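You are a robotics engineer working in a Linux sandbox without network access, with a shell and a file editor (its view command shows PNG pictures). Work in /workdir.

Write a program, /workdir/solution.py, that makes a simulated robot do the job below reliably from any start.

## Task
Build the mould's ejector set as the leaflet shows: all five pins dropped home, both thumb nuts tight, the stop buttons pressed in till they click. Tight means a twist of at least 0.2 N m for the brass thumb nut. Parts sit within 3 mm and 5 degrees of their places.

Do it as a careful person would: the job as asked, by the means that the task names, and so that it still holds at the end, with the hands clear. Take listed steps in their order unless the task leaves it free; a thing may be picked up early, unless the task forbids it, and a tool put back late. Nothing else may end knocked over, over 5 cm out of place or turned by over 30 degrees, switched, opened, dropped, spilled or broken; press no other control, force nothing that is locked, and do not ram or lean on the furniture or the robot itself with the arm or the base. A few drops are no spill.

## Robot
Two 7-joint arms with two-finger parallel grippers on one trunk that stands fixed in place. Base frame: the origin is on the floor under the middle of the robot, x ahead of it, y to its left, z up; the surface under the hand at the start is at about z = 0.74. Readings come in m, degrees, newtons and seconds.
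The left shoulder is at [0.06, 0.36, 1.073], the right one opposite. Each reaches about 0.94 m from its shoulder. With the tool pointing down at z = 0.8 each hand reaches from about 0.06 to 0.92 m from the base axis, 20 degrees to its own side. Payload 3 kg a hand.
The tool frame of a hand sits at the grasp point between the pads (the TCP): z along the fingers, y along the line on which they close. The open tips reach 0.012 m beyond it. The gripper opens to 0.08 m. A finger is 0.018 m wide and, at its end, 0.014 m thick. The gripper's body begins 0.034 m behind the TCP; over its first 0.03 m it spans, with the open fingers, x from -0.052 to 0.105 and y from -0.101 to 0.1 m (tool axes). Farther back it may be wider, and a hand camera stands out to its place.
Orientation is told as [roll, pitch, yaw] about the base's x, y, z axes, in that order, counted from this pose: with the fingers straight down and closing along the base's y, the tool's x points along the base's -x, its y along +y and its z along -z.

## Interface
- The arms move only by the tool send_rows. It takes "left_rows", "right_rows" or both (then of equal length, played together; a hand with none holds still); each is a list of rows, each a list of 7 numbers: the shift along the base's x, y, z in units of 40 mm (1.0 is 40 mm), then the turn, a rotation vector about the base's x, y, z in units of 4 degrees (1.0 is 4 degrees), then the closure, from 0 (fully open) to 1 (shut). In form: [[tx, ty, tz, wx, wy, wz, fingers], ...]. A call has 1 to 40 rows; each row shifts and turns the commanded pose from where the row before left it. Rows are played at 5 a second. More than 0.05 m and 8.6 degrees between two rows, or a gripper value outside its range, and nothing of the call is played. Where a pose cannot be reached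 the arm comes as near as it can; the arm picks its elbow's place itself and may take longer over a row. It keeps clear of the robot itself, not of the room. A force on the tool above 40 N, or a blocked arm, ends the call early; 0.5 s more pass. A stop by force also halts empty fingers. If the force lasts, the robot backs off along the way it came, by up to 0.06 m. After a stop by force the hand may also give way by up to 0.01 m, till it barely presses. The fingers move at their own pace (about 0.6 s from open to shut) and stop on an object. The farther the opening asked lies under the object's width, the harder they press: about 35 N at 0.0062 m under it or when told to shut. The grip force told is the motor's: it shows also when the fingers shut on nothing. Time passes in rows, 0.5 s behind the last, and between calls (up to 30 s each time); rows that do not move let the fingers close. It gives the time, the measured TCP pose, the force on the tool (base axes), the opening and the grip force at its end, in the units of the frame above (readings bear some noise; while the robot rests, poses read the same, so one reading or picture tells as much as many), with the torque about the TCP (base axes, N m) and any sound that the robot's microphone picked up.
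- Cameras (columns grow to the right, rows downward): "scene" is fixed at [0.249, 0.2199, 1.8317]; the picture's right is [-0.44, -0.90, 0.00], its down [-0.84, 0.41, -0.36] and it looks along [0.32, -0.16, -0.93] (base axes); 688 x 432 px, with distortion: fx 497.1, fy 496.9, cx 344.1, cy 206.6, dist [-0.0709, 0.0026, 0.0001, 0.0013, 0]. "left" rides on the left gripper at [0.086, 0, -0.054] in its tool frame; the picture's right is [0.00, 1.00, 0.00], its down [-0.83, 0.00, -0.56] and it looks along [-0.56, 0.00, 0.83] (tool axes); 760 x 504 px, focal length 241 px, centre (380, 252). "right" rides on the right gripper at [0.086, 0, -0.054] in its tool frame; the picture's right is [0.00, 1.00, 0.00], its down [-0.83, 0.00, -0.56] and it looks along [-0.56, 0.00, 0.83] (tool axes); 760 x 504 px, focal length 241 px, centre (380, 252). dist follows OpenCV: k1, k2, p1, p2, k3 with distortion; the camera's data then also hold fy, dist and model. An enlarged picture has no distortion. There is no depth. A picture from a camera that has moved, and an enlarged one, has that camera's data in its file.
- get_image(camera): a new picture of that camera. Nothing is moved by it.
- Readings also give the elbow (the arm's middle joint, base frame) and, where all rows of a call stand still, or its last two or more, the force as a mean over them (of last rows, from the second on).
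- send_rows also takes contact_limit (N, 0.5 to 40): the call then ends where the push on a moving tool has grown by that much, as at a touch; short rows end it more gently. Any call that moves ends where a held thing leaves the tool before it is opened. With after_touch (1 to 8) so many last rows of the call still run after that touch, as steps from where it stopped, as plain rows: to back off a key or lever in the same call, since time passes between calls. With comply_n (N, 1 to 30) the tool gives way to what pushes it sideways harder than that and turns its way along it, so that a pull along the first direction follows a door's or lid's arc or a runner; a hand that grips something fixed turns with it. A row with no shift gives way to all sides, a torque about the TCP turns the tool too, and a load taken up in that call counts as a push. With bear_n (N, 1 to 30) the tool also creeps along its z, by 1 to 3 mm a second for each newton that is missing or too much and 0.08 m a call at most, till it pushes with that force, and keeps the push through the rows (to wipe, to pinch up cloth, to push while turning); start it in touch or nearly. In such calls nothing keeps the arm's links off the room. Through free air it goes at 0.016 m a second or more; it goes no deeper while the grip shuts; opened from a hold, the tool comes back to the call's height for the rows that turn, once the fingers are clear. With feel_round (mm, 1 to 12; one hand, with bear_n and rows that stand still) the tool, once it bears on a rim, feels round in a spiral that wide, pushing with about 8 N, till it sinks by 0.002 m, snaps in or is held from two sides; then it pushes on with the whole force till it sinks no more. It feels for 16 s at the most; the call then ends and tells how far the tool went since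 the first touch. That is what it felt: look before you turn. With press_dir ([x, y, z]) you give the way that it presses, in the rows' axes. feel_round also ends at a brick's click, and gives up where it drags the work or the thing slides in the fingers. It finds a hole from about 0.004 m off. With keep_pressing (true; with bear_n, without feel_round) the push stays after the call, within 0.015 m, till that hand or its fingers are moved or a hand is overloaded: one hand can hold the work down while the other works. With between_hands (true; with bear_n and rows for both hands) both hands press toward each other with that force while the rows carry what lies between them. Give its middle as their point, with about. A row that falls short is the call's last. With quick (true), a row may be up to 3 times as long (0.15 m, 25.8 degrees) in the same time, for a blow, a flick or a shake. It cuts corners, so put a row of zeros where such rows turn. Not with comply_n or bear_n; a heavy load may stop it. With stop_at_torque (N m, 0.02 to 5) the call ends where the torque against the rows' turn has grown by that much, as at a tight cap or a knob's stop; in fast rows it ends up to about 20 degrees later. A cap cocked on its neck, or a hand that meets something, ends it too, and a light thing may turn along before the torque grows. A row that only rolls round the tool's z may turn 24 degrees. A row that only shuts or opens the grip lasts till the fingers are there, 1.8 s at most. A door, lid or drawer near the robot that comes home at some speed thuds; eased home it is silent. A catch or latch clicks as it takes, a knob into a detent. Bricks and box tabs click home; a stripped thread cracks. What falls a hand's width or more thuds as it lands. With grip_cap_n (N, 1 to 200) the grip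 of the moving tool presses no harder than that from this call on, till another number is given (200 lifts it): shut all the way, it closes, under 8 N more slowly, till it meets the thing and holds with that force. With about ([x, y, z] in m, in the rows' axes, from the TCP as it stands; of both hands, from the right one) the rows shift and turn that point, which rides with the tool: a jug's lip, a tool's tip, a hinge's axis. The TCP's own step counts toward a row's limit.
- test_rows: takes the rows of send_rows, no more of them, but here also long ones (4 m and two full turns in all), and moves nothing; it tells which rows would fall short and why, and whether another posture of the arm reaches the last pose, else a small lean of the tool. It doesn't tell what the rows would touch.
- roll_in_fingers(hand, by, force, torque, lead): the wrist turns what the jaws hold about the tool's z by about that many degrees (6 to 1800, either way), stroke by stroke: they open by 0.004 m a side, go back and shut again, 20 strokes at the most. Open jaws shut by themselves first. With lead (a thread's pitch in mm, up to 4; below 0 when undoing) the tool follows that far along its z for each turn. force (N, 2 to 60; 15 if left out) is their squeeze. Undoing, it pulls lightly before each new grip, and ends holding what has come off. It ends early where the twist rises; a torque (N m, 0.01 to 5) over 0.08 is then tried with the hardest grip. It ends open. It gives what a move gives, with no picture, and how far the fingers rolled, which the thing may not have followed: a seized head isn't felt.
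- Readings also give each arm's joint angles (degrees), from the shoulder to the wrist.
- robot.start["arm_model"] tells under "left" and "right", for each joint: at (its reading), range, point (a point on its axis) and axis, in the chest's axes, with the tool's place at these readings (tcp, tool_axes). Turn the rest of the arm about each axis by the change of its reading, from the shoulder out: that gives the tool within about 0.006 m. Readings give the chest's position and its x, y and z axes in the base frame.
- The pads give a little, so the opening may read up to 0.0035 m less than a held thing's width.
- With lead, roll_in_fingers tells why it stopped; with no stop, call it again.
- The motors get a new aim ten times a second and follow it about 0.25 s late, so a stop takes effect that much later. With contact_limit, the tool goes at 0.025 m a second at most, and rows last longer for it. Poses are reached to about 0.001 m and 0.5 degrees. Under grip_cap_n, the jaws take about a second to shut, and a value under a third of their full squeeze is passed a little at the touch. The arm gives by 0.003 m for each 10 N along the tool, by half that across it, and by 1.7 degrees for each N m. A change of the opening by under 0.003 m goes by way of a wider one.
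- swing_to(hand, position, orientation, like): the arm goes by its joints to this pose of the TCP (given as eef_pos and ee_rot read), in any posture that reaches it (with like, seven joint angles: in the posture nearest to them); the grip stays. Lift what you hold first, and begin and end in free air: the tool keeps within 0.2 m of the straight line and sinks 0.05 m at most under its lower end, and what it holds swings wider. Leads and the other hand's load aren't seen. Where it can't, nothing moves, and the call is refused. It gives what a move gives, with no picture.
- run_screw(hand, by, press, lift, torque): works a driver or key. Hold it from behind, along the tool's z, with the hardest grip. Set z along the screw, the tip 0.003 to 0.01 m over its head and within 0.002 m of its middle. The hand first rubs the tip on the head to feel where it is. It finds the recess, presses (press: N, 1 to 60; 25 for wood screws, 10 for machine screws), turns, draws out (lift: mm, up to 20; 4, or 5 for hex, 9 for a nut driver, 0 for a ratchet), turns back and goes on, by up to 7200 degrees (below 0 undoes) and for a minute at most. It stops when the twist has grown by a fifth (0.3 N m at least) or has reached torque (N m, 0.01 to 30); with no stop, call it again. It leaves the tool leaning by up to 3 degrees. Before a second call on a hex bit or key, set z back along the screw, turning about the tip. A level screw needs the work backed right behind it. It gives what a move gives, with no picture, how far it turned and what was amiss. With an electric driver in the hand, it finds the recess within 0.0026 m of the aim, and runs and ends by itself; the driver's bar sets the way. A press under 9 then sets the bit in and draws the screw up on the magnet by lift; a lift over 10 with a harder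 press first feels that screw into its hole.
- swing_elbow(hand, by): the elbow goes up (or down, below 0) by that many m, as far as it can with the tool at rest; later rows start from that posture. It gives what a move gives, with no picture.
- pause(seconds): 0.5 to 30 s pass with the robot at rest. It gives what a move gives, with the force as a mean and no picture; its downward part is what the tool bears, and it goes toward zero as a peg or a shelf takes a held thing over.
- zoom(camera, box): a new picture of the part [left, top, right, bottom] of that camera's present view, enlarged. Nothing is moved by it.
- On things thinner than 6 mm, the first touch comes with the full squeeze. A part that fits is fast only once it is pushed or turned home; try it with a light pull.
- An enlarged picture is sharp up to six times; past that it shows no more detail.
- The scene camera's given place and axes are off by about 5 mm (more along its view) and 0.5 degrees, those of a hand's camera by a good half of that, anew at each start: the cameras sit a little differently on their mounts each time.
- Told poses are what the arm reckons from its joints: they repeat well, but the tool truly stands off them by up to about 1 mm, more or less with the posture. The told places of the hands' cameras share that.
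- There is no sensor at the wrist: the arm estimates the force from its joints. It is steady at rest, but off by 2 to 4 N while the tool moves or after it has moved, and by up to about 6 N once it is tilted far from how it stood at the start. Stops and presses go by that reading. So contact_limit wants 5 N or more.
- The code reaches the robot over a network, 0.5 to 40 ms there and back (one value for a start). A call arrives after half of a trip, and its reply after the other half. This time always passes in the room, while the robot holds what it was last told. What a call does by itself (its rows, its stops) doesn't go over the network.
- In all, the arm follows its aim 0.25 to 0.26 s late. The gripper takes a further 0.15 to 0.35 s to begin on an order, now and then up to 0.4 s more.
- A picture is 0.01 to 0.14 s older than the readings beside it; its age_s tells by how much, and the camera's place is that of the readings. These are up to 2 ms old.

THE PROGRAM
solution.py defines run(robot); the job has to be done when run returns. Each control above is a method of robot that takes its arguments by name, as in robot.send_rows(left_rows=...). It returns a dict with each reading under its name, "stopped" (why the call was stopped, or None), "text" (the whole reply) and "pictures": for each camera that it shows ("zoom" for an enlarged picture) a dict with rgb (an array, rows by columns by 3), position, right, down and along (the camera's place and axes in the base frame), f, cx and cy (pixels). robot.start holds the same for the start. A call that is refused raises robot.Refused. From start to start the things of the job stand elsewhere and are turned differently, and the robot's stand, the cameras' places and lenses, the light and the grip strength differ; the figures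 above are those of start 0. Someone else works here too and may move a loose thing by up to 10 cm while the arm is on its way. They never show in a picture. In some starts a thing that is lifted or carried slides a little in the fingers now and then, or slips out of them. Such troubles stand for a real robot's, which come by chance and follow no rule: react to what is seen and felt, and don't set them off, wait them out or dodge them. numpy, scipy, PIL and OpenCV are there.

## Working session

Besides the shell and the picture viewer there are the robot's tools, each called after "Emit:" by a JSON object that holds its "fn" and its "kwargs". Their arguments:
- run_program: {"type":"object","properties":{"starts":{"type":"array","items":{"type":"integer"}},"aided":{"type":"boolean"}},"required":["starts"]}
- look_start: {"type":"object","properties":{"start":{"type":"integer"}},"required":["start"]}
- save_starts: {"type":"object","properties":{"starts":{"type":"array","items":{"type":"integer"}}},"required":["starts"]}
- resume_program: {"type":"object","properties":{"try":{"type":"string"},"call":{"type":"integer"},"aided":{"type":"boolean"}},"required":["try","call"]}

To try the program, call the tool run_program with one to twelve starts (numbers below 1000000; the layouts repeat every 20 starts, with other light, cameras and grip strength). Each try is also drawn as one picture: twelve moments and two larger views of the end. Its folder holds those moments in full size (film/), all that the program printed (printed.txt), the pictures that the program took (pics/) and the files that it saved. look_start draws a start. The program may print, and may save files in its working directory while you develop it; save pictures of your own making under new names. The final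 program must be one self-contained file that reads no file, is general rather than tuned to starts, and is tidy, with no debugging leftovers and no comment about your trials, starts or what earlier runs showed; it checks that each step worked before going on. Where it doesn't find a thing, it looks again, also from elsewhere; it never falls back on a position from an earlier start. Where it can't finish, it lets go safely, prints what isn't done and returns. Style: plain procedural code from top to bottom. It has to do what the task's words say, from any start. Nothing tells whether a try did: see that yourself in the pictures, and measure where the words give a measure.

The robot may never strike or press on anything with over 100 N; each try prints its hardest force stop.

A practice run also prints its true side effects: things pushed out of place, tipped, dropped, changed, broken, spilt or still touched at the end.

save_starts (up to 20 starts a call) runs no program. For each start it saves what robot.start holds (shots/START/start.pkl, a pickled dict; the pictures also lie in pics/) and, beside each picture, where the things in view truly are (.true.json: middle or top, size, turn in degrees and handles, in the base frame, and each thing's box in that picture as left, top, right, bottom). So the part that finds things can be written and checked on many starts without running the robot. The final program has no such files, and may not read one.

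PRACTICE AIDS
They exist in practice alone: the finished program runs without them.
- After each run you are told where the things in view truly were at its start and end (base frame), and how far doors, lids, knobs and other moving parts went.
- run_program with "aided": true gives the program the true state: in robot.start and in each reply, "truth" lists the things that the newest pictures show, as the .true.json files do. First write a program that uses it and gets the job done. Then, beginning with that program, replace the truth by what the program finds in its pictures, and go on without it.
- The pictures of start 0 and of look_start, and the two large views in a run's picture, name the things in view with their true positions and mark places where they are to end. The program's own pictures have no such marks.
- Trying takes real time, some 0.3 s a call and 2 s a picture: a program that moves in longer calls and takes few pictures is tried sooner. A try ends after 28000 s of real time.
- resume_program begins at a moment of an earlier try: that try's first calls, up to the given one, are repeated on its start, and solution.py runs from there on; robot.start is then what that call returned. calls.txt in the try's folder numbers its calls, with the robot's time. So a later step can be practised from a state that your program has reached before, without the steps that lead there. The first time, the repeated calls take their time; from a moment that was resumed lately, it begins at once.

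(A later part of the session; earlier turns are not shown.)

```bash
cd /workdir && cat src/b_hand.py
```

```text
# ---------------------------------------------------------------- the hand and what is in its way

def hand_boxes(opening):
    """The hand as boxes in the tool's frame: pads, fingers, body, plug, camera and wrist."""
    half = opening / 2
    fingers = [(9, 14, -5, 12), (10.5, 19, -13, -5), (10.5, 25, -34, -13)]
    boxes = [((-x, min(s * half, s * (half + y)), z0), (x, max(s * half, s * (half + y)), z1))
             for x, y, z0, z1 in fingers for s in (-1, 1)]
    return boxes + [((-22, -103, -50), (22, 103, -34)), ((-27, -103, -70), (27, 103, -50)),
                    ((-32, -103, -125), (32, 103, -70)), ((-52, -18, -82), (-27, 18, -44)),
                    ((72, -16, -84), (112, 16, -46)), ((27, -16, -100), (72, 16, -60)),
                    ((-55, -55, -290), (55, 55, -105))]


def box_points(low, high, step):
    """Points on the surface of a box."""
    axes = [np.linspace(a, b, int(np.ceil((b - a) / step)) + 1) for a, b in zip(low, high)]
    grid = np.stack(np.meshgrid(*axes), -1).reshape(-1, 3)
    return grid[(np.isclose(grid, low) | np.isclose(grid, high)).any(1)]


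@functools.lru_cache(maxsize=64)
def hand_points(opening):
    steps = [5] * 2 + [7] * 4 + [9, 18, 35, 10, 10, 20, 40]
    return np.concatenate([box_points(*box, step) for box, step in zip(hand_boxes(opening), steps)])


def bounds(kind):
    length, width, height = SIZE[kind]
    return (-length / 2, -width / 2, 0), (length / 2, width / 2, height)


def around(kind, pose, margin=0):
    """The corners of a thing's box, grown sideways by a margin."""
    low, high = bounds(kind)
    return apply(pose, corners(np.subtract(low, (margin, margin, 0)), np.add(high, (margin, margin, 0))))


def summit(kind, pose):
    return around(kind, pose)[:, 2].max() + (STUD_TOP - RED_TOP if kind == "red" else 0)


def columns(kind, pose):
    """A thing as upright columns: x, y, yaw, half length, half width, corner radius, top."""
    length, width, height = SIZE[kind]
    if not upright(pose):
        middle, (a, b), yaw = cv2.minAreaRect(around(kind, pose)[:, :2].astype(np.float32))
        return [(*middle, yaw, a / 2, b / 2, 0, summit(kind, pose))]
    parts = [(0, 0, 0, 0, length / 2, height) if kind in ROUND else (0, 0, length / 2, width / 2, 0, height)]
    if kind == "leaflet":
        parts = [(0, 0, 214, 102 * (1 - k / 10), 0, 27 * (k + 1)) for k in range(10)]
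    if kind == "core":
        parts += [(x, y, 0, 0, 5, POST_TOP - TABLE) for x, y in POSTS] + [(x, y, 0, 0, 4, 87) for x, y in DOWELS]
    if kind == "red":
        parts += [(x, y, 0, 0, 3, 35) for x, y in STUDS]
    return [(*apply(pose, (x, y, 0))[:2], heading(pose), a, b, r, pose[2, 3] + top) for x, y, a, b, r, top in parts]


def in_slot(kind, slot):
    return world["things"]["rack"][0] @ frame(*slot, 31 if kind == "button" else 6)


def loose(kind):
    """The poses of the parts of a kind that still wait to be built in."""
    racked = world["racked"].get(kind, []) if world["things"]["rack"] else []
    return world["things"][kind] + [in_slot(kind, slot) for slot in racked]


def movables():
    """The loose parts that the hands may move about the table, as (kind, pose)."""
    return [(kind, pose) for kind in FREE_STANDING[2:] for pose in loose(kind)]


def wanted(kind):
    """How many things of a kind should lie about."""
    if kind in ("core", "rack"):
        return 1
    return sum(step[0] == kind and step not in world["built"] for step in STEPS)


def slot_under(kind, pose):
    """The slot of the pin block that a part stands in, if any."""
    slots = RACK_SLOTS.get(kind, []) if world["things"]["rack"] and upright(pose) else []
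    return next((slot for slot in slots if distance(in_slot(kind, slot)[:, 3], pose[:, 3]) < 5), None)


def forget(kind, pose):
    """Strikes a part off the list of those that lie about."""
    world["things"][kind] = [other for other in world["things"][kind] if not same_place(kind, other, pose)]
    if slot_under(kind, pose) in world["racked"].get(kind, []):
        world["racked"][kind].remove(slot_under(kind, pose))


def remember(kind, pose):
    forget(kind, pose)
    if slot_under(kind, pose):
        world["racked"][kind].append(slot_under(kind, pose))
    else:
        world["things"][kind].append(pose)


def same_place(kind, a, b):
    return np.linalg.norm(middle_of(kind, a) - middle_of(kind, b)) < 15


def seat(place):
    return world["things"]["core"][0] @ frame(place[0], place[1], place[2] - TABLE)


def bodies():
    """Every thing known to be on the table or in the set, as (kind, pose)."""
    return ([(kind, pose) for kind in SIZE for pose in loose(kind)]
            + [(kind, seat(place)) for kind, place in world["built"]])


def obstacles(but=(), also=()):
    """The table and all known things as columns, without some (kind, pose) and with others added."""
    found = [(500, 0, 0, 2000, 2000, 0, TABLE)]
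    for kind, pose in bodies() + list(also):
        if not any(name == kind and same_place(kind, pose, other) for name, other in but):
            found += columns(kind, pose)
    return np.array(found, float)


def beyond(points, block):
    """How far each point is from a column; below zero inside it."""
    x, y, yaw, a, b, radius, top = block
    cos, sin = np.cos(np.radians(yaw)), np.sin(np.radians(yaw))
    dx, dy, over = points[..., 0] - x, points[..., 1] - y, points[..., 2] - top
    u, v = abs(dx * cos + dy * sin) - a, abs(dy * cos - dx * sin) - b
    side = np.hypot(np.maximum(u, 0), np.maximum(v, 0)) + np.minimum(np.maximum(u, v), 0) - radius
    return np.hypot(np.maximum(side, 0), np.maximum(over, 0)) + np.minimum(np.maximum(side, over), 0)


def gaps(points, blocks):
    """The least distance of the points from each column that is near them."""
    result = np.full(len(blocks), 99.0)
    reach = np.hypot(blocks[:, 3], blocks[:, 4]) + blocks[:, 5] + 30
    low, high = points.min(0), points.max(0)
    near = ((blocks[:, :2] > low[:2] - reach[:, None]) & (blocks[:, :2] < high[:2] + reach[:, None])).all(1)
    for i in np.flatnonzero(near & (blocks[:, 6] > low[2] - 30)):
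        result[i] = beyond(points[points[:, 2] < blocks[i, 6] + 30], blocks[i]).min()
    return result


def ground_at(point, blocks):
    """The height of the highest column under a point."""
    return blocks[gaps(np.array([[point[0], point[1], TABLE - 1]]), blocks) < 0, 6].max()


def middle_yaw(hand, point):
    """The yaw at which the last wrist joint is in the middle of its range."""
    return np.degrees(np.arctan2(point[1] - 360 * SIDE[hand], point[0] - 60)) - 45 * SIDE[hand]


def pose_of(hand, tool):
    roll, pitch, yaw = Rotation.from_matrix((tool @ DOWN)[:3, :3]).as_euler("xyz", degrees=True)
    middle = middle_yaw(hand, tool[:3, 3])
    return np.array([*tool[:3, 3], middle + wrap(yaw - middle), pitch, roll])


def tool_of(pose):
    return frame(*pose) @ DOWN


def lean(tool):
    return np.degrees(np.arccos(np.clip(-tool[2, 2], -1, 1)))


def strain(hand, tool):
    """A cost for how near the arm comes to the end of its reach, its fold or its wrist's turn."""
    wrist = apply(tool, (0, 0, -207)) - (60, 360 * SIDE[hand], 1073)
    along = wrist @ tool[:3, 2]
    stretch = np.hypot(np.sqrt(max(wrist @ wrist - along ** 2, 0)) - 88, along)
    twist = abs(pose_of(hand, tool)[3] - middle_yaw(hand, tool[:3, 3]))
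    fold = np.hypot(wrist[0], wrist[1]) - 88 * abs(tool[2, 2])
    if stretch > 716 or twist > 145 or fold < 195:
        return np.inf
    return (max(stretch - 660, 0) / 15) ** 2 + (max(twist - 100, 0) / 15) ** 2 + (max(230 - fold, 0) / 8) ** 2


def pose_cost(hand, tool, points, blocks):
    """A cost for a pose of the hand: infinite if it cannot be taken, small if there is room all round."""
    cost = strain(hand, tool) if lean(tool) < 70 else np.inf
    if cost == np.inf:
        return cost
    room = gaps(apply(tool, points), blocks)
    failures = sum(name == hand and distance(tool[:, 3], other[:, 3]) < 20 and np.trace(tool[:3, :3].T @ other[:3, :3]) > 2.85
                   for name, other in world["failed"])
    return np.inf if room.min() < 1 else cost + lean(tool) / 5 + 25 * failures + (np.maximum(14 - room[1:], 0) ** 2).sum() / 6


# ---------------------------------------------------------------- moving

def tool_now(hand):
    reading = world["reading"]
    roll, pitch, yaw = reading[hand + "_ee_rot"]
    return tool_of([*(1000 * np.array(reading[hand + "_eef_pos"])), yaw, pitch, roll])


def pose_now(hand):
    return pose_of(hand, tool_now(hand))


def opening_now(hand):
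    return 1000 * world["reading"][hand + "_width"]


def rows_along(hand, poses, step, turn):
    """Rows that lead through the poses in straight lines, with a short rest at each."""
    rows, closure = [], world["closure"][hand]
    for a, b in zip(poses, poses[1:]):
        count = int(np.ceil(max(np.linalg.norm(b[:3] - a[:3]) / step, abs(b[3:] - a[3:]).sum() / turn, 1e-3)))
        tools = [tool_of(a + (b - a) * k / count) for k in range(count + 1)]
        for last, tool in zip(tools, tools[1:]):
            spin = Rotation.from_matrix(tool[:3, :3] @ last[:3, :3].T).as_rotvec(degrees=True)
            rows.append([*((tool[:3, 3] - last[:3, 3]) / 40).tolist(), *(spin / 4).tolist(), closure])
        rows.append([0.0] * 6 + [closure])
    return rows


def play(hand, rows, **options):
    """Sends rows; says whether they ran to their end. A part that leaves the fingers is a mishap."""
    for first in range(0, len(rows), 40):
        before = tool_now(hand)[:3, 3]
        reply = world["robot"].send_rows(**{hand + "_rows": rows[first:first + 40]}, **options)
        world["reading"] = reply
        world["heard"] += re.findall(r"snap|click|pop", " ".join(re.findall(r"heard:.*", reply["text"])))
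        held = world["held"]
        if held and held["hand"] == hand and ("left the tool" in reply["text"] or opening_now(hand) < held["width"] - 4):
            world["held"], world["lost_at"] = None, (tool_now(hand)[:3, 3] + before) / 2
            raise Mishap("the %s slipped out of the fingers" % held["kind"])
        if reply["stopped"]:
            return False
    return True


def stay(hand, count, **options):
    return play(hand, [[0.0] * 6 + [world["closure"][hand]]] * count, **options)


def glide(hand, *poses, step=36, turn=8, **options):
    return play(hand, rows_along(hand, [pose_now(hand), *poses], step, turn), **options)


def raised(pose, z):
    return np.array([pose[0], pose[1], z, *pose[3:]])


def set_opening(hand, opening):
    world["closure"][hand] = float(np.clip(1 - opening / 80, 0, 1))
    stay(hand, 2)


def settle(hand, pose, tip=(0, 0, 0), within=0.3):
    """Nudges the hand until a point that rides with it is where this pose puts it."""
    for _ in range(5):
        now = pose_now(hand)
        miss = apply(tool_of(pose), tip) - apply(tool_now(hand), tip)
        if np.hypot(miss[0], miss[1]) < within:
            break
        glide(hand, now + [*(0.7 * miss), *(0.5 * (pose - now)[3:] * (abs(pose - now)[3:] > 0.3))])


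def carried_points(hand):
    points = hand_points(round(max(opening_now(hand), 80 * (1 - world["closure"][hand]))))
    held = world["held"]
    if held and held["hand"] == hand:
        points = np.r_[points, apply(held["grip"], box_points(*bounds(held["kind"]), 9))]
    return points


def route(hand, start, goal):
    """Poses that lead up, across over everything in the way, and down to the goal."""
    points, blocks = carried_points(hand), obstacles()
    if distance(start, goal) > 120:
        blocks[0, 6] += SIZE["rail"][2]  # a loose part may have been put in the way
    count = int(max(distance(start, goal) / 15, abs(goal - start)[3:].sum() / 8)) + 2
    need = np.minimum(14, 4 + np.minimum(np.arange(count), np.arange(count)[::-1]) * 4)
    for z in np.arange(min(start[2], goal[2]), 1300, 15):
        up, over_goal = raised(start, max(z, start[2])), raised(goal, max(z, goal[2]))
        across = np.linspace(up, over_goal, count)
        if all(gaps(apply(tool_of(pose), points), blocks).min() >= least for pose, least in zip(across, need)):
            break
    return [up] * int(z > start[2]) + [over_goal] * int(z > goal[2]) + [goal]


def clear_of_all(hand, pose):
    """The pose, raised till the hand and what it holds have room."""
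    points, blocks = carried_points(hand), obstacles()
    while gaps(apply(tool_of(pose), points), blocks).min() < 10:
        pose = raised(pose, pose[2] + 5)
    return pose


def park(hand):
    goal = np.array([430, 520 * SIDE[hand], 1080, 0, 0, 0], float)
    glide(hand, *route(hand, pose_now(hand), goal))


def change_to(hand):
    """Gets the other hand out of this one's way."""
    if world["busy"] != hand:
        park(world["busy"])
        world["busy"] = hand


def head_for(hand, goal):
    """Takes a hand through free air toward a pose; says whether it got there."""
    change_to(hand)
    glide(hand, *route(hand, pose_now(hand), goal))
    miss = abs(pose_now(hand) - goal)
    return miss[:3].max() < 4 and miss[3:].max() < 2


def travel(hand, goal):
    if not (head_for(hand, goal) or head_for(hand, goal)):
        world["failed"].append((hand, tool_of(goal)))
        raise Mishap("the %s hand did not get to its place" % hand)


def in_reach(hand, tool):
    """Asks the robot whether the hand can go from where it is to over this pose and down to it."""
    change_to(hand)
    pose = pose_of(hand, tool)
    rows = [row for row in rows_along(hand, [pose_now(hand), raised(pose, pose[2] + 70), pose], 150, 30) if any(row[:6])]
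    return "fall short" not in world["robot"].test_rows(**{hand + "_rows": rows})["text"]
```

```bash
cd /workdir && sed -n 1,300p src/c_see.py
```

```text
# ---------------------------------------------------------------- pictures

def camera_view(picture, tool, correction):
    """A picture's lens with its camera's true place and axes (rows: right, down, along)."""
    axes = CAMERA_AXES @ tool[:3, :3].T
    return {"f": picture["f"], "centre": np.array([picture["cx"], picture["cy"]]),
            "at": apply(tool, CAMERA_AT) + correction[:3] @ axes,
            "axes": Rotation.from_rotvec(correction[3:], degrees=True).as_matrix().T @ axes}


def project(view, points):
    local = (np.asarray(points, float) - view["at"]) @ view["axes"].T
    return view["centre"] + view["f"] * local[..., :2] / np.maximum(local[..., 2:], 1.0)


def toward(view, pixel, z):
    """The point at height z that a pixel shows."""
    ray = np.r_[pixel - view["centre"], view["f"]] @ view["axes"]
    return view["at"] + ray * (z - view["at"][2]) / min(ray[2], -1e-3)


def sample(image, pixels):
    pixels = np.clip(pixels - 0.5, -9, 9999).astype(np.float32)
    return cv2.remap(image, pixels[..., 0], pixels[..., 1], cv2.INTER_LINEAR)


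def cover(mask, view, points):
    """Blanks out of a mask what a convex body hides."""
    hull = cv2.convexHull(np.clip(project(view, points), -5000, 5000).astype(np.int32))
    cv2.fillConvexPoly(mask, hull, 0)


def develop(hand, picture, tool, opening):
    """Makes a view of a picture: colours with the table as grey, and a mask of what the hand leaves free."""
    view = camera_view(picture, tool, world["correction"][hand])
    rgb = np.asarray(picture["rgb"], np.float32)
    if hand not in world["balance"]:
        grey = np.median(rgb[100:300, 150:610].reshape(-1, 3), axis=0)
        world["balance"][hand] = grey.mean() / grey
    free = np.ones(rgb.shape[:2], np.float32)
    for low, high in hand_boxes(opening)[:6] + [((-40, -110, -60), (20, 110, -33))]:
        cover(free, view, apply(tool, corners(low, high)))
    view.update(rgb=rgb * world["balance"][hand], free=cv2.erode(free, np.ones((7, 7))),
                raw=picture, tool=tool)
    return view


def look(hand, points=None, past_load=True):
    """A new view from a hand's camera, enlarged to show these points if any are given."""
    tool = tool_now(hand)
    if points is None:
        picture = world["robot"].get_image(camera=hand)["pictures"][hand]
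    else:
        whole = camera_view(LENS, tool, world["correction"][hand])
        pixels = np.clip(project(whole, points), 0, (760, 480))
        half = np.array([380, 252]) * np.clip((np.ptp(pixels, axis=0) / (760, 504)).max() + 0.03, 1 / 6, 0.99)
        middle = np.clip((pixels.min(0) + pixels.max(0)) / 2, half, (760, 504) - half)
        box = [int(round(v)) for v in (*(middle - half), *(middle + half))]
        picture = world["robot"].zoom(camera=hand, box=box)["pictures"]["zoom"]
    view = develop(hand, picture, tool, opening_now(hand))
    if world["held"] and past_load:
        cover(view["free"], view, around(world["held"]["kind"], tool @ world["held"]["grip"], 1))
    return view


def unhidden(eye, points, blocks):
    """Which of the points no column hides from an eye."""
    points = np.reshape(points, (-1, 3))
    paths = points + (eye - points) * np.linspace(0.01, 0.7, 40)[:, None, None]
    return np.all([beyond(paths, block).min(0) > 0 for block in blocks], axis=0)


def leaflet_corners(pose):
    return apply(pose, [(x, y, z) for x in (-214, 214) for y, z in ((-100, 0), (100, 0), (0, 268))])


def overhead(view, z, step):
    """The view as seen from straight above on the plane at height z: colours, mask, and x, y of each pixel."""
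    height, width = view["free"].shape
    seen = np.array([toward(view, (u, v), z)[:2] for u in (0, width) for v in (0, height)])
    drop = view["at"][2] - z
    low = np.maximum.reduce([seen.min(0), view["at"][:2] - 1.1 * drop, TABLE_LOW])
    high = np.minimum.reduce([seen.max(0), view["at"][:2] + 1.1 * drop, TABLE_HIGH])
    high = np.maximum(high, low + 20 * step)
    grid = np.stack(np.meshgrid(np.arange(low[0], high[0], step), np.arange(low[1], high[1], step), [z]), -1)[:, :, 0]
    free = view["free"].copy()
    for leaflet in world["things"]["leaflet"]:
        cover(free, view, leaflet_corners(leaflet))
    pixels = project(view, grid)
    return sample(view["rgb"], pixels), sample(free, pixels) > 0.99, grid[..., :2]


def in_sight(view, points):
    pixels = project(view, np.reshape(points, (1, -1, 3)))
    return sample(view["free"], pixels)[0] > 0.99


def coloured(rgb, kind):
    """Mask of the pixels that have the colour of this kind of thing."""
    hue, saturation, value = cv2.split(cv2.cvtColor(cv2.GaussianBlur(rgb, (0, 0), 0.8), cv2.COLOR_RGB2HSV))
    if kind in ("core", "rail", "pin", "button"):
        return (saturation < 0.25) | (value * saturation < 25)
    middle, spread, least = {"red": (2, 15, 0.5), "green": (142, 30, 0.35), "spring": (228, 22, 0.45),
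                             "rack": (35, 14, 0.36), "nut": (44, 17, 0.48), "sprue": (40, 20, 0.4)}[kind]
    return (abs(wrap(hue - middle)) < spread) & (saturation > least) & (value * saturation > 12)


# ---------------------------------------------------------------- finding things roughly

def blobs(view, kind, z, step=1.0):
    """Patches of a kind's colour on the plane at height z: (middle, length, width, yaw, area, whole in view)."""
    rgb, free, grid = overhead(view, z, step)
    mask = (coloured(rgb, kind) & free).astype(np.uint8)
    mask = cv2.morphologyEx(mask, cv2.MORPH_CLOSE, np.ones((3, 3), np.uint8))
    inner = cv2.erode(free.astype(np.uint8), np.ones((5, 5), np.uint8), borderValue=0)
    found = []
    for outline in cv2.findContours(mask, cv2.RETR_EXTERNAL, cv2.CHAIN_APPROX_NONE)[0]:
        area = cv2.contourArea(outline) * step ** 2
        if area > 100:
            middle, (a, b), angle = cv2.minAreaRect(outline)
            whole = inner[outline[:, 0, 1], outline[:, 0, 0]].all()
            found.append((grid[0, 0] + step * np.array(middle), step * max(a, b), step * min(a, b),
                          angle if a >= b else angle + 90, area, whole))
    return found


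def find_slabs(view, kind, base=TABLE):
    """Plates and the pin block, by their colour and size."""
    length, width, height = SIZE[kind]
    slack = 45 if kind == "rack" else 20
    return [frame(*middle, base, yaw) for middle, long, wide, yaw, area, whole in blobs(view, kind, base + height - 6)
            if whole and -8 < long - length < slack and -8 < wide - width < slack and area > 0.75 * length * width]


def find_springs(view):
    return [frame(*middle, TABLE) for middle, long, wide, _, area, whole in blobs(view, "spring", TABLE + 15)
            if whole and 15 < wide < 28 and long < 60 and area > 200]


def find_nuts(view):
    """Brass discs of a nut's size with little of that colour round them."""
    rgb, free, grid = overhead(view, TABLE + 12, 1.0)
    brass = coloured(rgb, "nut").astype(np.float32)
    radius = np.hypot(*np.mgrid[-21:22, -21:22])
    ring, outside = (radius > 5) & (radius < 11.5), (radius > 17) & (radius < 21)
    score = cv2.filter2D(brass, -1, ring / ring.sum() - 1.5 * outside / outside.sum())
    score = cv2.GaussianBlur(score, (0, 0), 1.5) * cv2.erode(free.astype(np.uint8), np.ones((27, 27), np.uint8), borderValue=0)
    return [frame(*grid[i, j], TABLE) for i, j in peaks(score, 0.6, 21)]


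def peaks(score, least, apart):
    tops = np.argwhere((score >= cv2.dilate(score, np.ones((apart, apart), np.uint8))) & (score > least))
    kept = []
    for top in tops:
        if all(distance(top, other) > apart / 2 for other in kept):
            kept.append(top)
    return kept


def dark_spots(view, z):
    """Holes of about 10 mm in bare steel at height z."""
    rgb, free, grid = overhead(view, z, 1.0)
    grey = cv2.GaussianBlur(rgb.mean(2), (0, 0), 1.3)
    plain = cv2.GaussianBlur(rgb.min(2) / (rgb.max(2) + 1), (0, 0), 1.3) > 0.7
    steel = grey * plain * free
    rim = np.min([np.roll(steel, (round(7 * np.cos(a)), round(7 * np.sin(a))), (0, 1))
                  for a in np.arange(8) * np.pi / 4], axis=0)
    score = cv2.GaussianBlur(np.maximum((rim - grey) / (rim + 10), 0) * free, (0, 0), 1.0)
    return np.array([grid[i, j] for i, j in peaks(score, 0.17, 11)]).reshape(-1, 2)


def find_core(view):
    """The bare core plate, by the pattern of its five holes."""
    spots = dark_spots(view, CORE_TOP)
    pattern = [(x, y, 0) for x, y in PIN_HOLES + [(0, 0)]]
    best, least = [], 7.0
    for a, b in itertools.permutations(spots, 2):
        if abs(distance(a, b) - 87) < 4:
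            for skew in (-23, 23):
                pose = frame(*(a + b) / 2, TABLE, np.degrees(np.arctan2(*(a - b)[::-1])) + skew)
                misses = np.linalg.norm(apply(pose, pattern)[:, None, :2] - spots, axis=2).min(1)
                if np.sort(misses)[:4].sum() < least:
                    best, least = [pose], np.sort(misses)[:4].sum()
    return best


def find_rails(view):
    """Standing rails: two holes with an even steel strip between them that stands out from its sides."""
    found = []
    grey = view["rgb"].mean(2)
    for a, b in itertools.combinations(dark_spots(view, TABLE + 62), 2):
        if abs(distance(a, b) - 110) < 4:
            pose = frame(*(a + b) / 2, TABLE, np.degrees(np.arctan2(*(a - b)[::-1])))
            lines = [[(x, y, 62) for x in range(-44, 45, 4)] for y in (-14, -4, 4, 14)]
            shade = np.log(sample(grey, project(view, apply(pose, lines))) + 5)
            steps = np.median(abs(shade[[1, 2]] - shade[[0, 3]]), axis=1)
            if abs(np.diff(shade[1:3])).max() < 0.16 and steps.max() > 0.25:
                found.append(pose)
    return found


def find_leaflet(views):
    """The leaflet's pose, from where its white face borders on darker ground."""
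    along = [(x, -96.5, 0) for x in range(-200, 201, 25)]
    slope = np.array([0, 0.342, 0.940])
    sides = [[np.array([s * 210, -96.5, 0]) + k * slope for k in range(15, 280, 30)] for s in (-1, 1)]
    border = np.array(along + sides[0] + sides[1])
    inward = np.array([slope] * len(along) + [(1, 0, 0)] * len(sides[0]) + [(-1, 0, 0)] * len(sides[1]))
    shades = [np.log(cv2.GaussianBlur(view["rgb"].min(2), (0, 0), 1.0) + 10) for view in views]
    best = np.array([950.0, 0.0, -90.0])
    for span, step, gap in (((300, 420, 44), (12, 30, 4), 14), ((16, 40, 5), (3, 5, 1), 6)):
        axes = [np.arange(b - s, b + s + 0.1, d) for b, s, d in zip(best, span, step)]
        places = np.stack(np.meshgrid(axes[0], axes[1], [TABLE]), -1).reshape(-1, 1, 3)
        top = -np.inf
        for yaw in axes[2]:
            score = 0
            for view, shade in zip(views, shades):
                inner, outer = (project(view, places + apply(frame(0, 0, 0, yaw), border + s * gap * inward)) for s in (1, -1))
                seen = sample(view["free"], inner) * sample(view["free"], outer) > 0.99
                score = score + (np.clip(sample(shade, inner) - sample(shade, outer), -0.6, 0.6) * seen).sum(1)
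            if score.max() > top:
                top, best = score.max(), np.array([*places[score.argmax(), 0, :2], yaw])
    return frame(best[0], best[1], TABLE, best[2]), top


def find(view, kind):
    """The poses of the things of a kind that stand loose in this view."""
    if kind in ("red", "green", "rack"):
        found = find_slabs(view, kind)
    else:
        found = {"core": find_core, "rail": find_rails, "spring": find_springs, "nut": find_nuts}[kind](view)
    if kind in ("core", "rack"):
        return found
    fixed = obstacles(but=movables() + [("leaflet", pose) for pose in loose("leaflet")])
    top = [(share * SIZE[kind][0], 0, SIZE[kind][2]) for share in (-0.367, 0, 0.367)]
    return [pose for pose in found if unhidden(view["at"], apply(pose, top), fixed).all()]


def turned_like(pose, other):
    """The same pose or its twin, half a turn round, whichever is nearer to another."""
    return pose if abs(wrap(heading(pose) - heading(other))) < 90 else pose @ frame(0, 0, 0, 180)


def buttons_in_front(view, rack):
    """The pin block's pose, turned so that the black buttons are where its frame has them."""
    twins = [rack, rack @ frame(0, 0, 0, 180)]
    spots = [(x + dx, y + dy, 49) for x, y in RACK_SLOTS["button"] for dx in range(-12, 13, 3) for dy in range(-12, 13, 3)]
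    dark = [np.sort(sample(view["rgb"][..., 0].copy(), project(view, [apply(twin, spots)]))[0])[:30].mean() for twin in twins]
    return twins[int(np.argmin(dark))]


def notice(view, kinds=FREE_STANDING):
    """Brings what is known of the loose things up to date with a view."""
    for kind in kinds:
        known, found = world["things"][kind], find(view, kind)
        if kind == "core" and known:
            continue
        if kind == "rack":
            found = [pose for pose, share in (fit(view, kind, pose, (18, 18, 0, 4, 0, 0)) for pose in found) if share > 0.6]
            found = [turned_like(pose, known[0]) if known else buttons_in_front(view, pose) for pose in found]
        others = [old for old in known if not any(same_place(kind, old, new) for new in found)]
        others.sort(key=lambda old: in_sight(view, around(kind, old, 5)).all())
        world["things"][kind] = (found + others)[:wanted(kind)]


# ---------------------------------------------------------------- measuring things closely

def edges(kind, pose, eye):
    """Points on a thing's edges as seen from eye, and the edges' directions there, in its own frame."""
    found, eye = [], apply(inverse(pose), eye)
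    facing = np.degrees(np.arctan2(eye[1], eye[0]))

    def line(a, b, count):
        a, b = np.array(a, float), np.array(b, float)
        found.extend((a + (b - a) * (k + 0.5) / count, (b - a) / np.linalg.norm(b - a)) for k in range(count))

    def rim(x, y, z, radius, count, span=360.0):
        for angle in np.radians(facing + span * ((np.arange(count) + 0.5) / count - 0.5)):
            found.append(((x + radius * np.cos(angle), y + radius * np.sin(angle), z), (-np.sin(angle), np.cos(angle), 0)))

    def flanks(radius, z0, z1, count):
        for side in (-1, 1):
            angle = np.radians(facing) + side * np.arccos(min(radius / max(np.hypot(eye[0], eye[1]), 1e-6), 1))
            line((radius * np.cos(angle), radius * np.sin(angle), z0), (radius * np.cos(angle), radius * np.sin(angle), z1), count)

    length, _, height = SIZE[kind]
    up, lying = pose[2, :3], abs(pose[2, 2]) < 0.7
    if kind in ROUND:
        rim(0, 0, height, length / 2 - 0.8 * (kind == "nut"), 40)
    else:
        box = corners(*bounds(kind))
        face = box[np.sort(np.argsort(box @ (up * (abs(up) == abs(up).max())))[4:])][[0, 1, 3, 2, 0]]
        face -= 0.15 * (kind == "rail") * np.sign(face - face[:4].mean(0))
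        for a, b in zip(face, face[1:]):
            line(a, b, max(10, int(np.linalg.norm(b - a) / 5)))
    circles = {"core": [(x, y, 4.7) for x, y in PIN_HOLES] + [(0, 0, 5.7)],
               "red": [(x, y, 7.7) for x, y in PIN_HOLES] + [(0, 0, 8.7)] + [(x, y, 5.5) for x, y in POSTS],
               "green": [(x, y, 5.4) for x, y in POSTS] + [(x, y, 3.5) for x, y in STUDS] + [(x, y, 3.2) for x, y in BUTTON_HOLES],
               "rail": [(55, 0, 4.6), (-55, 0, 4.6)], "nut": [(0, 0, 3.5)]}
    for x, y, radius in [] if lying else circles.get(kind, []):
```

```bash
cd /workdir && sed -n 300,560p src/c_see.py
```

```text
    for x, y, radius in [] if lying else circles.get(kind, []):
        rim(x, y, height, radius, 24)
    for x, y in DOWELS if kind == "core" else []:
        rim(x, y, height + 14, 3.3, 16)
    if np.hypot(eye[0], eye[1]) > 0.45 * (eye[2] - height):
        if kind == "nut":
            rim(0, 0, 5, 12.5, 16, 150)
        if kind == "button":
            rim(0, 0, 9, 8, 24, 160)
            flanks(8, 9, 18, 6)
        if kind in PINS:
            rim(0, 0, 82, length / 2, 16, 160)
            rim(0, 0, 0.5, length / 2 - 3.5, 12, 130)
            flanks(length / 2 - 3, 3, 70, 16)
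    return np.array([point for point, _ in found], float), np.array([way for _, way in found], float)


def hole_pixel(view, point):
    """Where in the picture the middle of a dark hole near this point is, or None if it is not round and dark."""
    grey = view["rgb"].mean(2)
    offsets = np.stack(np.meshgrid(*[np.arange(-9, 9.1, 0.25)] * 2, [0]), -1)[:, :, 0]
    radius = np.linalg.norm(offsets, axis=2)
    for _ in range(4):
        patch = sample(grey, project(view, point + offsets))
        dark, bright = np.median(patch[radius < 2.5]), np.median(patch[(radius > 7) & (radius < 9)])
        weight = np.clip((0.7 * bright + 0.3 * dark - patch) / (0.4 * (bright - dark) + 1e-6), 0, 1) * (radius < 7.5)
        if dark > 0.6 * bright or weight.sum() < 500:
            return None
        point = point + (weight[..., None] * offsets).sum((0, 1)) / weight.sum()
    return project(view, point) if weight[radius > 6.8].sum() < 10 else None


def slopes(rgb, blur):
    """A picture's gradients across and down for each colour, and the brightness to measure them by."""
    rgb = cv2.GaussianBlur(rgb, (0, 0), blur)
    level = (cv2.GaussianBlur(rgb.max(2), (0, 0), 2 * blur) + 25) / (1.25 * np.hypot(blur, 1.0))
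    return cv2.Sobel(rgb, cv2.CV_32F, 1, 0, ksize=1), cv2.Sobel(rgb, cv2.CV_32F, 0, 1, ksize=1), level


def steepness(gradients, pixels, normals):
    step = sample(gradients[0], pixels) * normals[..., :1] + sample(gradients[1], pixels) * normals[..., 1:]
    return np.linalg.norm(step, axis=-1)


def fit(view, kind, pose, spans, about=None):
    """Moves a thing's pose till its edges lie on the picture's; returns it and the share of edges met.

    spans says how far it may shift and turn (x, y, z, yaw, pitch, roll) in the frame `about`, a level
    one at its middle unless given. Edges behind the hand or another thing are left out.
    """
    about = frame(*middle_of(kind, pose)) if about is None else about
    spans = np.array(spans, float)
    points, ways = edges(kind, pose, view["at"])
    shown = unhidden(view["at"], apply(pose, points), obstacles(but=[(kind, pose)]))
    if shown.sum() < 12:
        return pose, 0.0
    points, ways, free = points[shown], ways[shown], view["free"]
    local = apply(inverse(about) @ pose, points)
    way = project(view, apply(pose, points + 0.1 * ways)) - project(view, apply(pose, points))
    normals = way[:, ::-1] * (1, -1) / (np.linalg.norm(way, axis=1, keepdims=True) + 1e-9)
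    per_mm = view["f"] / np.maximum((apply(pose, points) - view["at"]) @ view["axes"][2], 20)

    def pixels_at(shifts):
        turns = Rotation.from_euler("xyz", shifts[:, :2:-1], degrees=True).as_matrix()
        return project(view, apply(about, local @ turns.transpose(0, 2, 1) + shifts[:, None, :3]))

    lever = np.r_[1, 1, 1, [np.radians(np.linalg.norm(local, axis=1).max())] * 3]
    shift, reach = np.zeros(6), np.where(spans * lever > 1.5, spans, 0)
    while (reach * lever).max() > 1.0:
        step = max((reach * lever).max() / 8, 0.5)
        axes = [s + np.linspace(-r, r, 2 * int(np.ceil(r * k / step)) + 1) for s, r, k in zip(shift, reach, lever)]
        shifts = np.stack(np.meshgrid(*axes), -1).reshape(-1, 6)
        gradients, scores = slopes(view["rgb"], max(0.45 * step * np.median(per_mm), 0.8)), []
        for some in np.array_split(shifts, len(shifts) // 1000 + 1):
            pixels = pixels_at(some)
            strength = steepness(gradients, pixels, normals) / (sample(gradients[2], pixels) + 1e-6)
            scores.append(np.where(sample(free, pixels) > 0.99, strength / (strength + 0.2), 0.25).mean(1))
        shift = shifts[np.concatenate(scores).argmax()]
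        reach = np.minimum(reach, 1.5 * step / lever) * (step > 0.6)

    gradients, movable, share = slopes(view["rgb"], 0.9), spans > 0, 0.0
    grain = np.median(np.linalg.norm(gradients[0], axis=2) / gradients[2])
    for reach in (1.2, 0.7, 0.5):
        pixels = pixels_at(shift[None])[0]
        offsets = np.maximum(reach * per_mm, 2.0)[:, None] * np.linspace(-1, 1, 41)
        strength = steepness(gradients, pixels[:, None] + offsets[..., None] * normals[:, None], normals[:, None])
        strength /= sample(gradients[2], pixels[:, None]) + 1e-6
        best = strength.argmax(1)
        peak = strength.max(1)
        tops = np.maximum(strength - 0.8 * peak[:, None], 0) * (abs(np.arange(41) - best[:, None]) < 8) + 1e-12
        targets = pixels + ((tops * offsets).sum(1) / tops.sum(1))[:, None] * normals
        visible = sample(free, pixels[None])[0] > 0.99
        met = visible & (best > 0) & (best < 40) & (peak > max(0.1, 3.5 * grain))
        if met.sum() < 12:
            return pose, 0.0

        def misses(values):
            shift[movable] = values
            return ((pixels_at(shift[None])[0] - targets) * normals).sum(1) / per_mm

        weights = met * peak / (peak + 0.15)
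        solved = least_squares(lambda v: np.r_[weights * misses(v), 0.15 * v / spans[movable]], shift[movable],
                               loss="cauchy", f_scale=0.15)
        if (abs(solved.x) > 1.5 * spans[movable] + 1).any():
            return pose, 0.0
        close = met & (abs(misses(solved.x)) < np.maximum(0.45, 0.8 / per_mm))
        share = close.sum() / max(visible.sum(), 0.3 * len(shown))
    return about @ frame(*shift) @ inverse(about) @ pose, share


def patches(view, kind):
    """The convex outlines, in pixels, of the patches of a kind's colour."""
    mask = (coloured(view["rgb"], kind) * view["free"]).astype(np.uint8)
    mask = cv2.morphologyEx(mask, cv2.MORPH_OPEN, np.ones((3, 3), np.uint8))
    gap = 2 * int(view["f"] / 200) + 3
    mask = cv2.morphologyEx(mask, cv2.MORPH_CLOSE, np.ones((gap, gap), np.uint8))
    outlines = cv2.findContours(mask, cv2.RETR_EXTERNAL, cv2.CHAIN_APPROX_SIMPLE)[0]
    return [cv2.convexHull(outline)[:, 0] + 0.5 for outline in outlines if cv2.contourArea(outline) > 60]


def fit_outline(view, kind, pose, outline, movable):
    """Moves a painted part's pose till it fills an outline; returns it and the mean misfit."""
    angles = np.radians(np.arange(0, 360, 7.5))
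    compass = np.array([np.cos(angles), np.sin(angles)])
    body = corners(*bounds(kind))
    if kind == "spring":
        body = np.array([(r * x, r * y, z) for r, z in ((8.5, 0), (10, 2), (10, 28), (8.5, 30)) for x, y in compass.T])
    about, shift = frame(*middle_of(kind, pose)), np.zeros(6)
    per_mm = view["f"] / max((about[:3, 3] - view["at"]) @ view["axes"][2], 20)
    inner = cv2.erode(view["free"], np.ones((9, 9)), borderValue=0)
    shown = sample(inner, outline[(outline @ compass).argmax(0)][None])[0] > 0.99
    outermost = apply(pose, body)[(project(view, apply(pose, body)) @ compass).argmax(0)]
    shown &= unhidden(view["at"], outermost, obstacles(but=[(kind, other) for other in loose(kind)]))
    if shown.sum() < 18:
        return pose, np.inf

    def moved(values):
        shift[movable] = values
        return about @ frame(*shift) @ inverse(about) @ pose

    def misses(values):
        reach = (project(view, apply(moved(values), body)) @ compass).max(0) - (outline @ compass).max(0)
        return np.r_[reach[shown] / per_mm, 0.01 * values]

    solved = least_squares(misses, np.zeros(len(movable)), loss="soft_l1", f_scale=0.4, max_nfev=30)
    return moved(solved.x), abs(solved.fun[:shown.sum()]).mean()


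def refine(view, kind, pose, reach):
    """A loose part's exact pose in a close view, or None if it is not within reach of where it was."""
    turns = kind not in ROUND or not upright(pose)
    level = abs(pose[2, :3]).max() > 0.999
    if kind == "spring" or (kind in PAINTED and not level):
        middle = project(view, middle_of(kind, pose))
        outlines = sorted(patches(view, kind), key=lambda outline: distance(outline.mean(0), middle))
        if not outlines:
            return None
        seen, misfit = fit_outline(view, kind, pose, outlines[0], [0, 1, 3][:2 + turns])
        return seen if misfit < 0.8 and distance(seen[:, 3], pose[:, 3]) < 2 * reach else None
    seen, share = fit(view, kind, pose, (reach, reach, 0, turns * 0.6 * reach, 0, 0))
    return seen if share > (0.6 if kind == "rail" else 0.45) else None


# ---------------------------------------------------------------- finding a part that has strayed

def grounds():
    """The heights of the flat tops on which a part could have landed."""
    tops = [pose[2, 3] + SIZE[kind][2] for kind, pose in bodies() if SIZE[kind][1] > 50 and kind != "leaflet" and upright(pose)]
    return sorted({TABLE, *np.round(tops)})


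def study(view, kind, outline, blocks):
    """The pose of the painted part that fills an outline: at rest on something flat, or else leaning."""
    middle, (a, b), angle = cv2.minAreaRect(outline.astype(np.float32))
    way = np.array([np.cos(np.radians(angle + 90 * (a < b))), np.sin(np.radians(angle + 90 * (a < b)))])
    options = [(None, np.inf)]
    for ground, (rest, (_, _, height)) in itertools.product(grounds(), enumerate(RESTS[kind])):
        point, ahead = (toward(view, middle + k * way, ground + height) for k in (0, 1))
        if abs(ground_at(point, blocks) - ground) < 2:
            turns = kind not in ROUND or rest > 0
            pose = resting(kind, rest, *point[:2], ground, turns * np.degrees(np.arctan2(*(ahead - point)[1::-1])))
            options.append(fit_outline(view, kind, pose, outline, [0, 1, 3][:2 + turns]))
    pose, misfit = min(options, key=lambda option: option[1])
    if pose is not None and kind != "spring" and (misfit > 0.8 or refine(view, kind, pose, 3) is None):
        pose, misfit = fit_outline(view, kind, pose, outline, [0, 1, 2, 3, 4, 5])
    return pose if misfit < 1 and middle_of(kind, pose)[2] > TABLE else None


def hunt(view, kind, rest, ground, step=1.2):
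    """The poses, best first, at which a view shows edges like those of a part in this rest on this ground."""
    flat = resting(kind, rest, 0, 0, 0, 0)
    points, ways = edges(kind, flat, (0, 0, 1e4))
    points, ways = apply(flat, points), ways @ flat[:3, :3].T
    rgb, free, grid = overhead(view, ground + np.median(points[:, 2]), step)
    across, down, level = slopes(rgb, 1.0)
    steep = np.array([np.linalg.norm(down * np.cos(a) - across * np.sin(a), axis=2) / level for a in np.arange(12) * np.pi / 12])
    steep = np.maximum(steep - np.roll(steep, 6, 0), 0)
    border = int(abs(points).max() * 1.5 / step) + 1
    steep = np.pad(steep / (steep + 0.15) * free, ((0, 0), (border, border), (border, border))).astype(np.float32)
    yaws = [0] if kind in ROUND else np.arange(0, 180, 2)
    best, turn = np.zeros(free.shape, np.float32), np.zeros(free.shape)
    for yaw in yaws:
        places = np.round(apply(frame(0, 0, 0, yaw), points) / step).astype(int) + border
        lines = np.round((np.degrees(np.arctan2(ways[:, 1], ways[:, 0])) + yaw) / 15).astype(int) % 12
        score = sum(steep[k, y:y + free.shape[0], x:x + free.shape[1]] for k, (x, y, _) in zip(lines, places)) / len(points)
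        turn[score > best] = yaw
        best = np.maximum(best, score)
    found = sorted(peaks(best, 0.3, 11), key=lambda top: -best[tuple(top)])
    return [resting(kind, rest, *grid[i, j], ground, turn[i, j]) for i, j in found[:6]]


def has_colour(view, kind, pose):
    """Whether the top of a thing in this pose has the colour of its kind."""
    rim = apply(pose, edges(kind, pose, middle_of(kind, pose) + (0, 0, 1e4))[0])
    return coloured(sample(view["rgb"], project(view, [0.7 * rim + 0.3 * rim.mean(0)])), kind).mean() > 0.55


def examine(view, kind):
    """The exact poses of the parts of a kind that lie loose in a close view, however and on whatever."""
    blocks = obstacles(but=[(kind, pose) for pose in loose(kind)])
    if kind in PAINTED:
        view = dict(view, free=view["free"].copy())
        for name, place in world["built"]:
            if name == kind:
                cover(view["free"], view, around(kind, seat(place)))
        options = [study(view, kind, outline, blocks) for outline in patches(view, kind)]
    else:
        rough = [in_slot(kind, slot) for slot in RACK_SLOTS.get(kind, []) if world["things"]["rack"]]
        rough += [pose for ground in grounds() for rest in range(len(RESTS[kind])) if kind not in PINS and (rest < 2 or ground == TABLE)
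                  for pose in hunt(view, kind, rest, ground) if abs(ground_at(middle_of(kind, pose), blocks) - ground) < 2]
        fits = [fit(view, kind, pose, (3, 3, 0, 0 if kind in ROUND else 2, 0, 0)) for pose in rough if has_colour(view, kind, pose)]
        fits.sort(key=lambda option: -option[1] - 0.2 * bool(slot_under(kind, option[0])))
        options = [pose for pose, share in fits if share > (0.5 if kind in ROUND else 0.8)]
    found = []
    for pose in options:
        if pose is None or (pose[:2, 3] < TABLE_LOW).any() or (pose[:2, 3] > TABLE_HIGH).any():
            continue
        if unhidden(view["at"], middle_of(kind, pose) + (0, 0, 5), blocks).all():
            found.append(pose)
            blocks = np.r_[blocks, columns(kind, frame(0, 0, 20) @ pose)]
    return found


def confirm(view, kind, pose, reach):
    """A loose part's exact pose. If it is not there as thought, notes what the view shows instead."""
    seen = refine(view, kind, pose, reach)
    forget(kind, pose)
    for found in examine(view, kind) if seen is None else [seen]:
        remember(kind, found)
        twin = min(twins(kind, found), key=lambda twin: abs(twin - pose)[:3, :3].sum())
        if seen is None and abs(around(kind, twin) - around(kind, pose)).max() < 2 * reach:
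            seen = twin
    if seen is None:
        world["lost_at"] = middle_of(kind, pose)
        raise Mishap("the %s is not where it was" % kind)
    return seen
```

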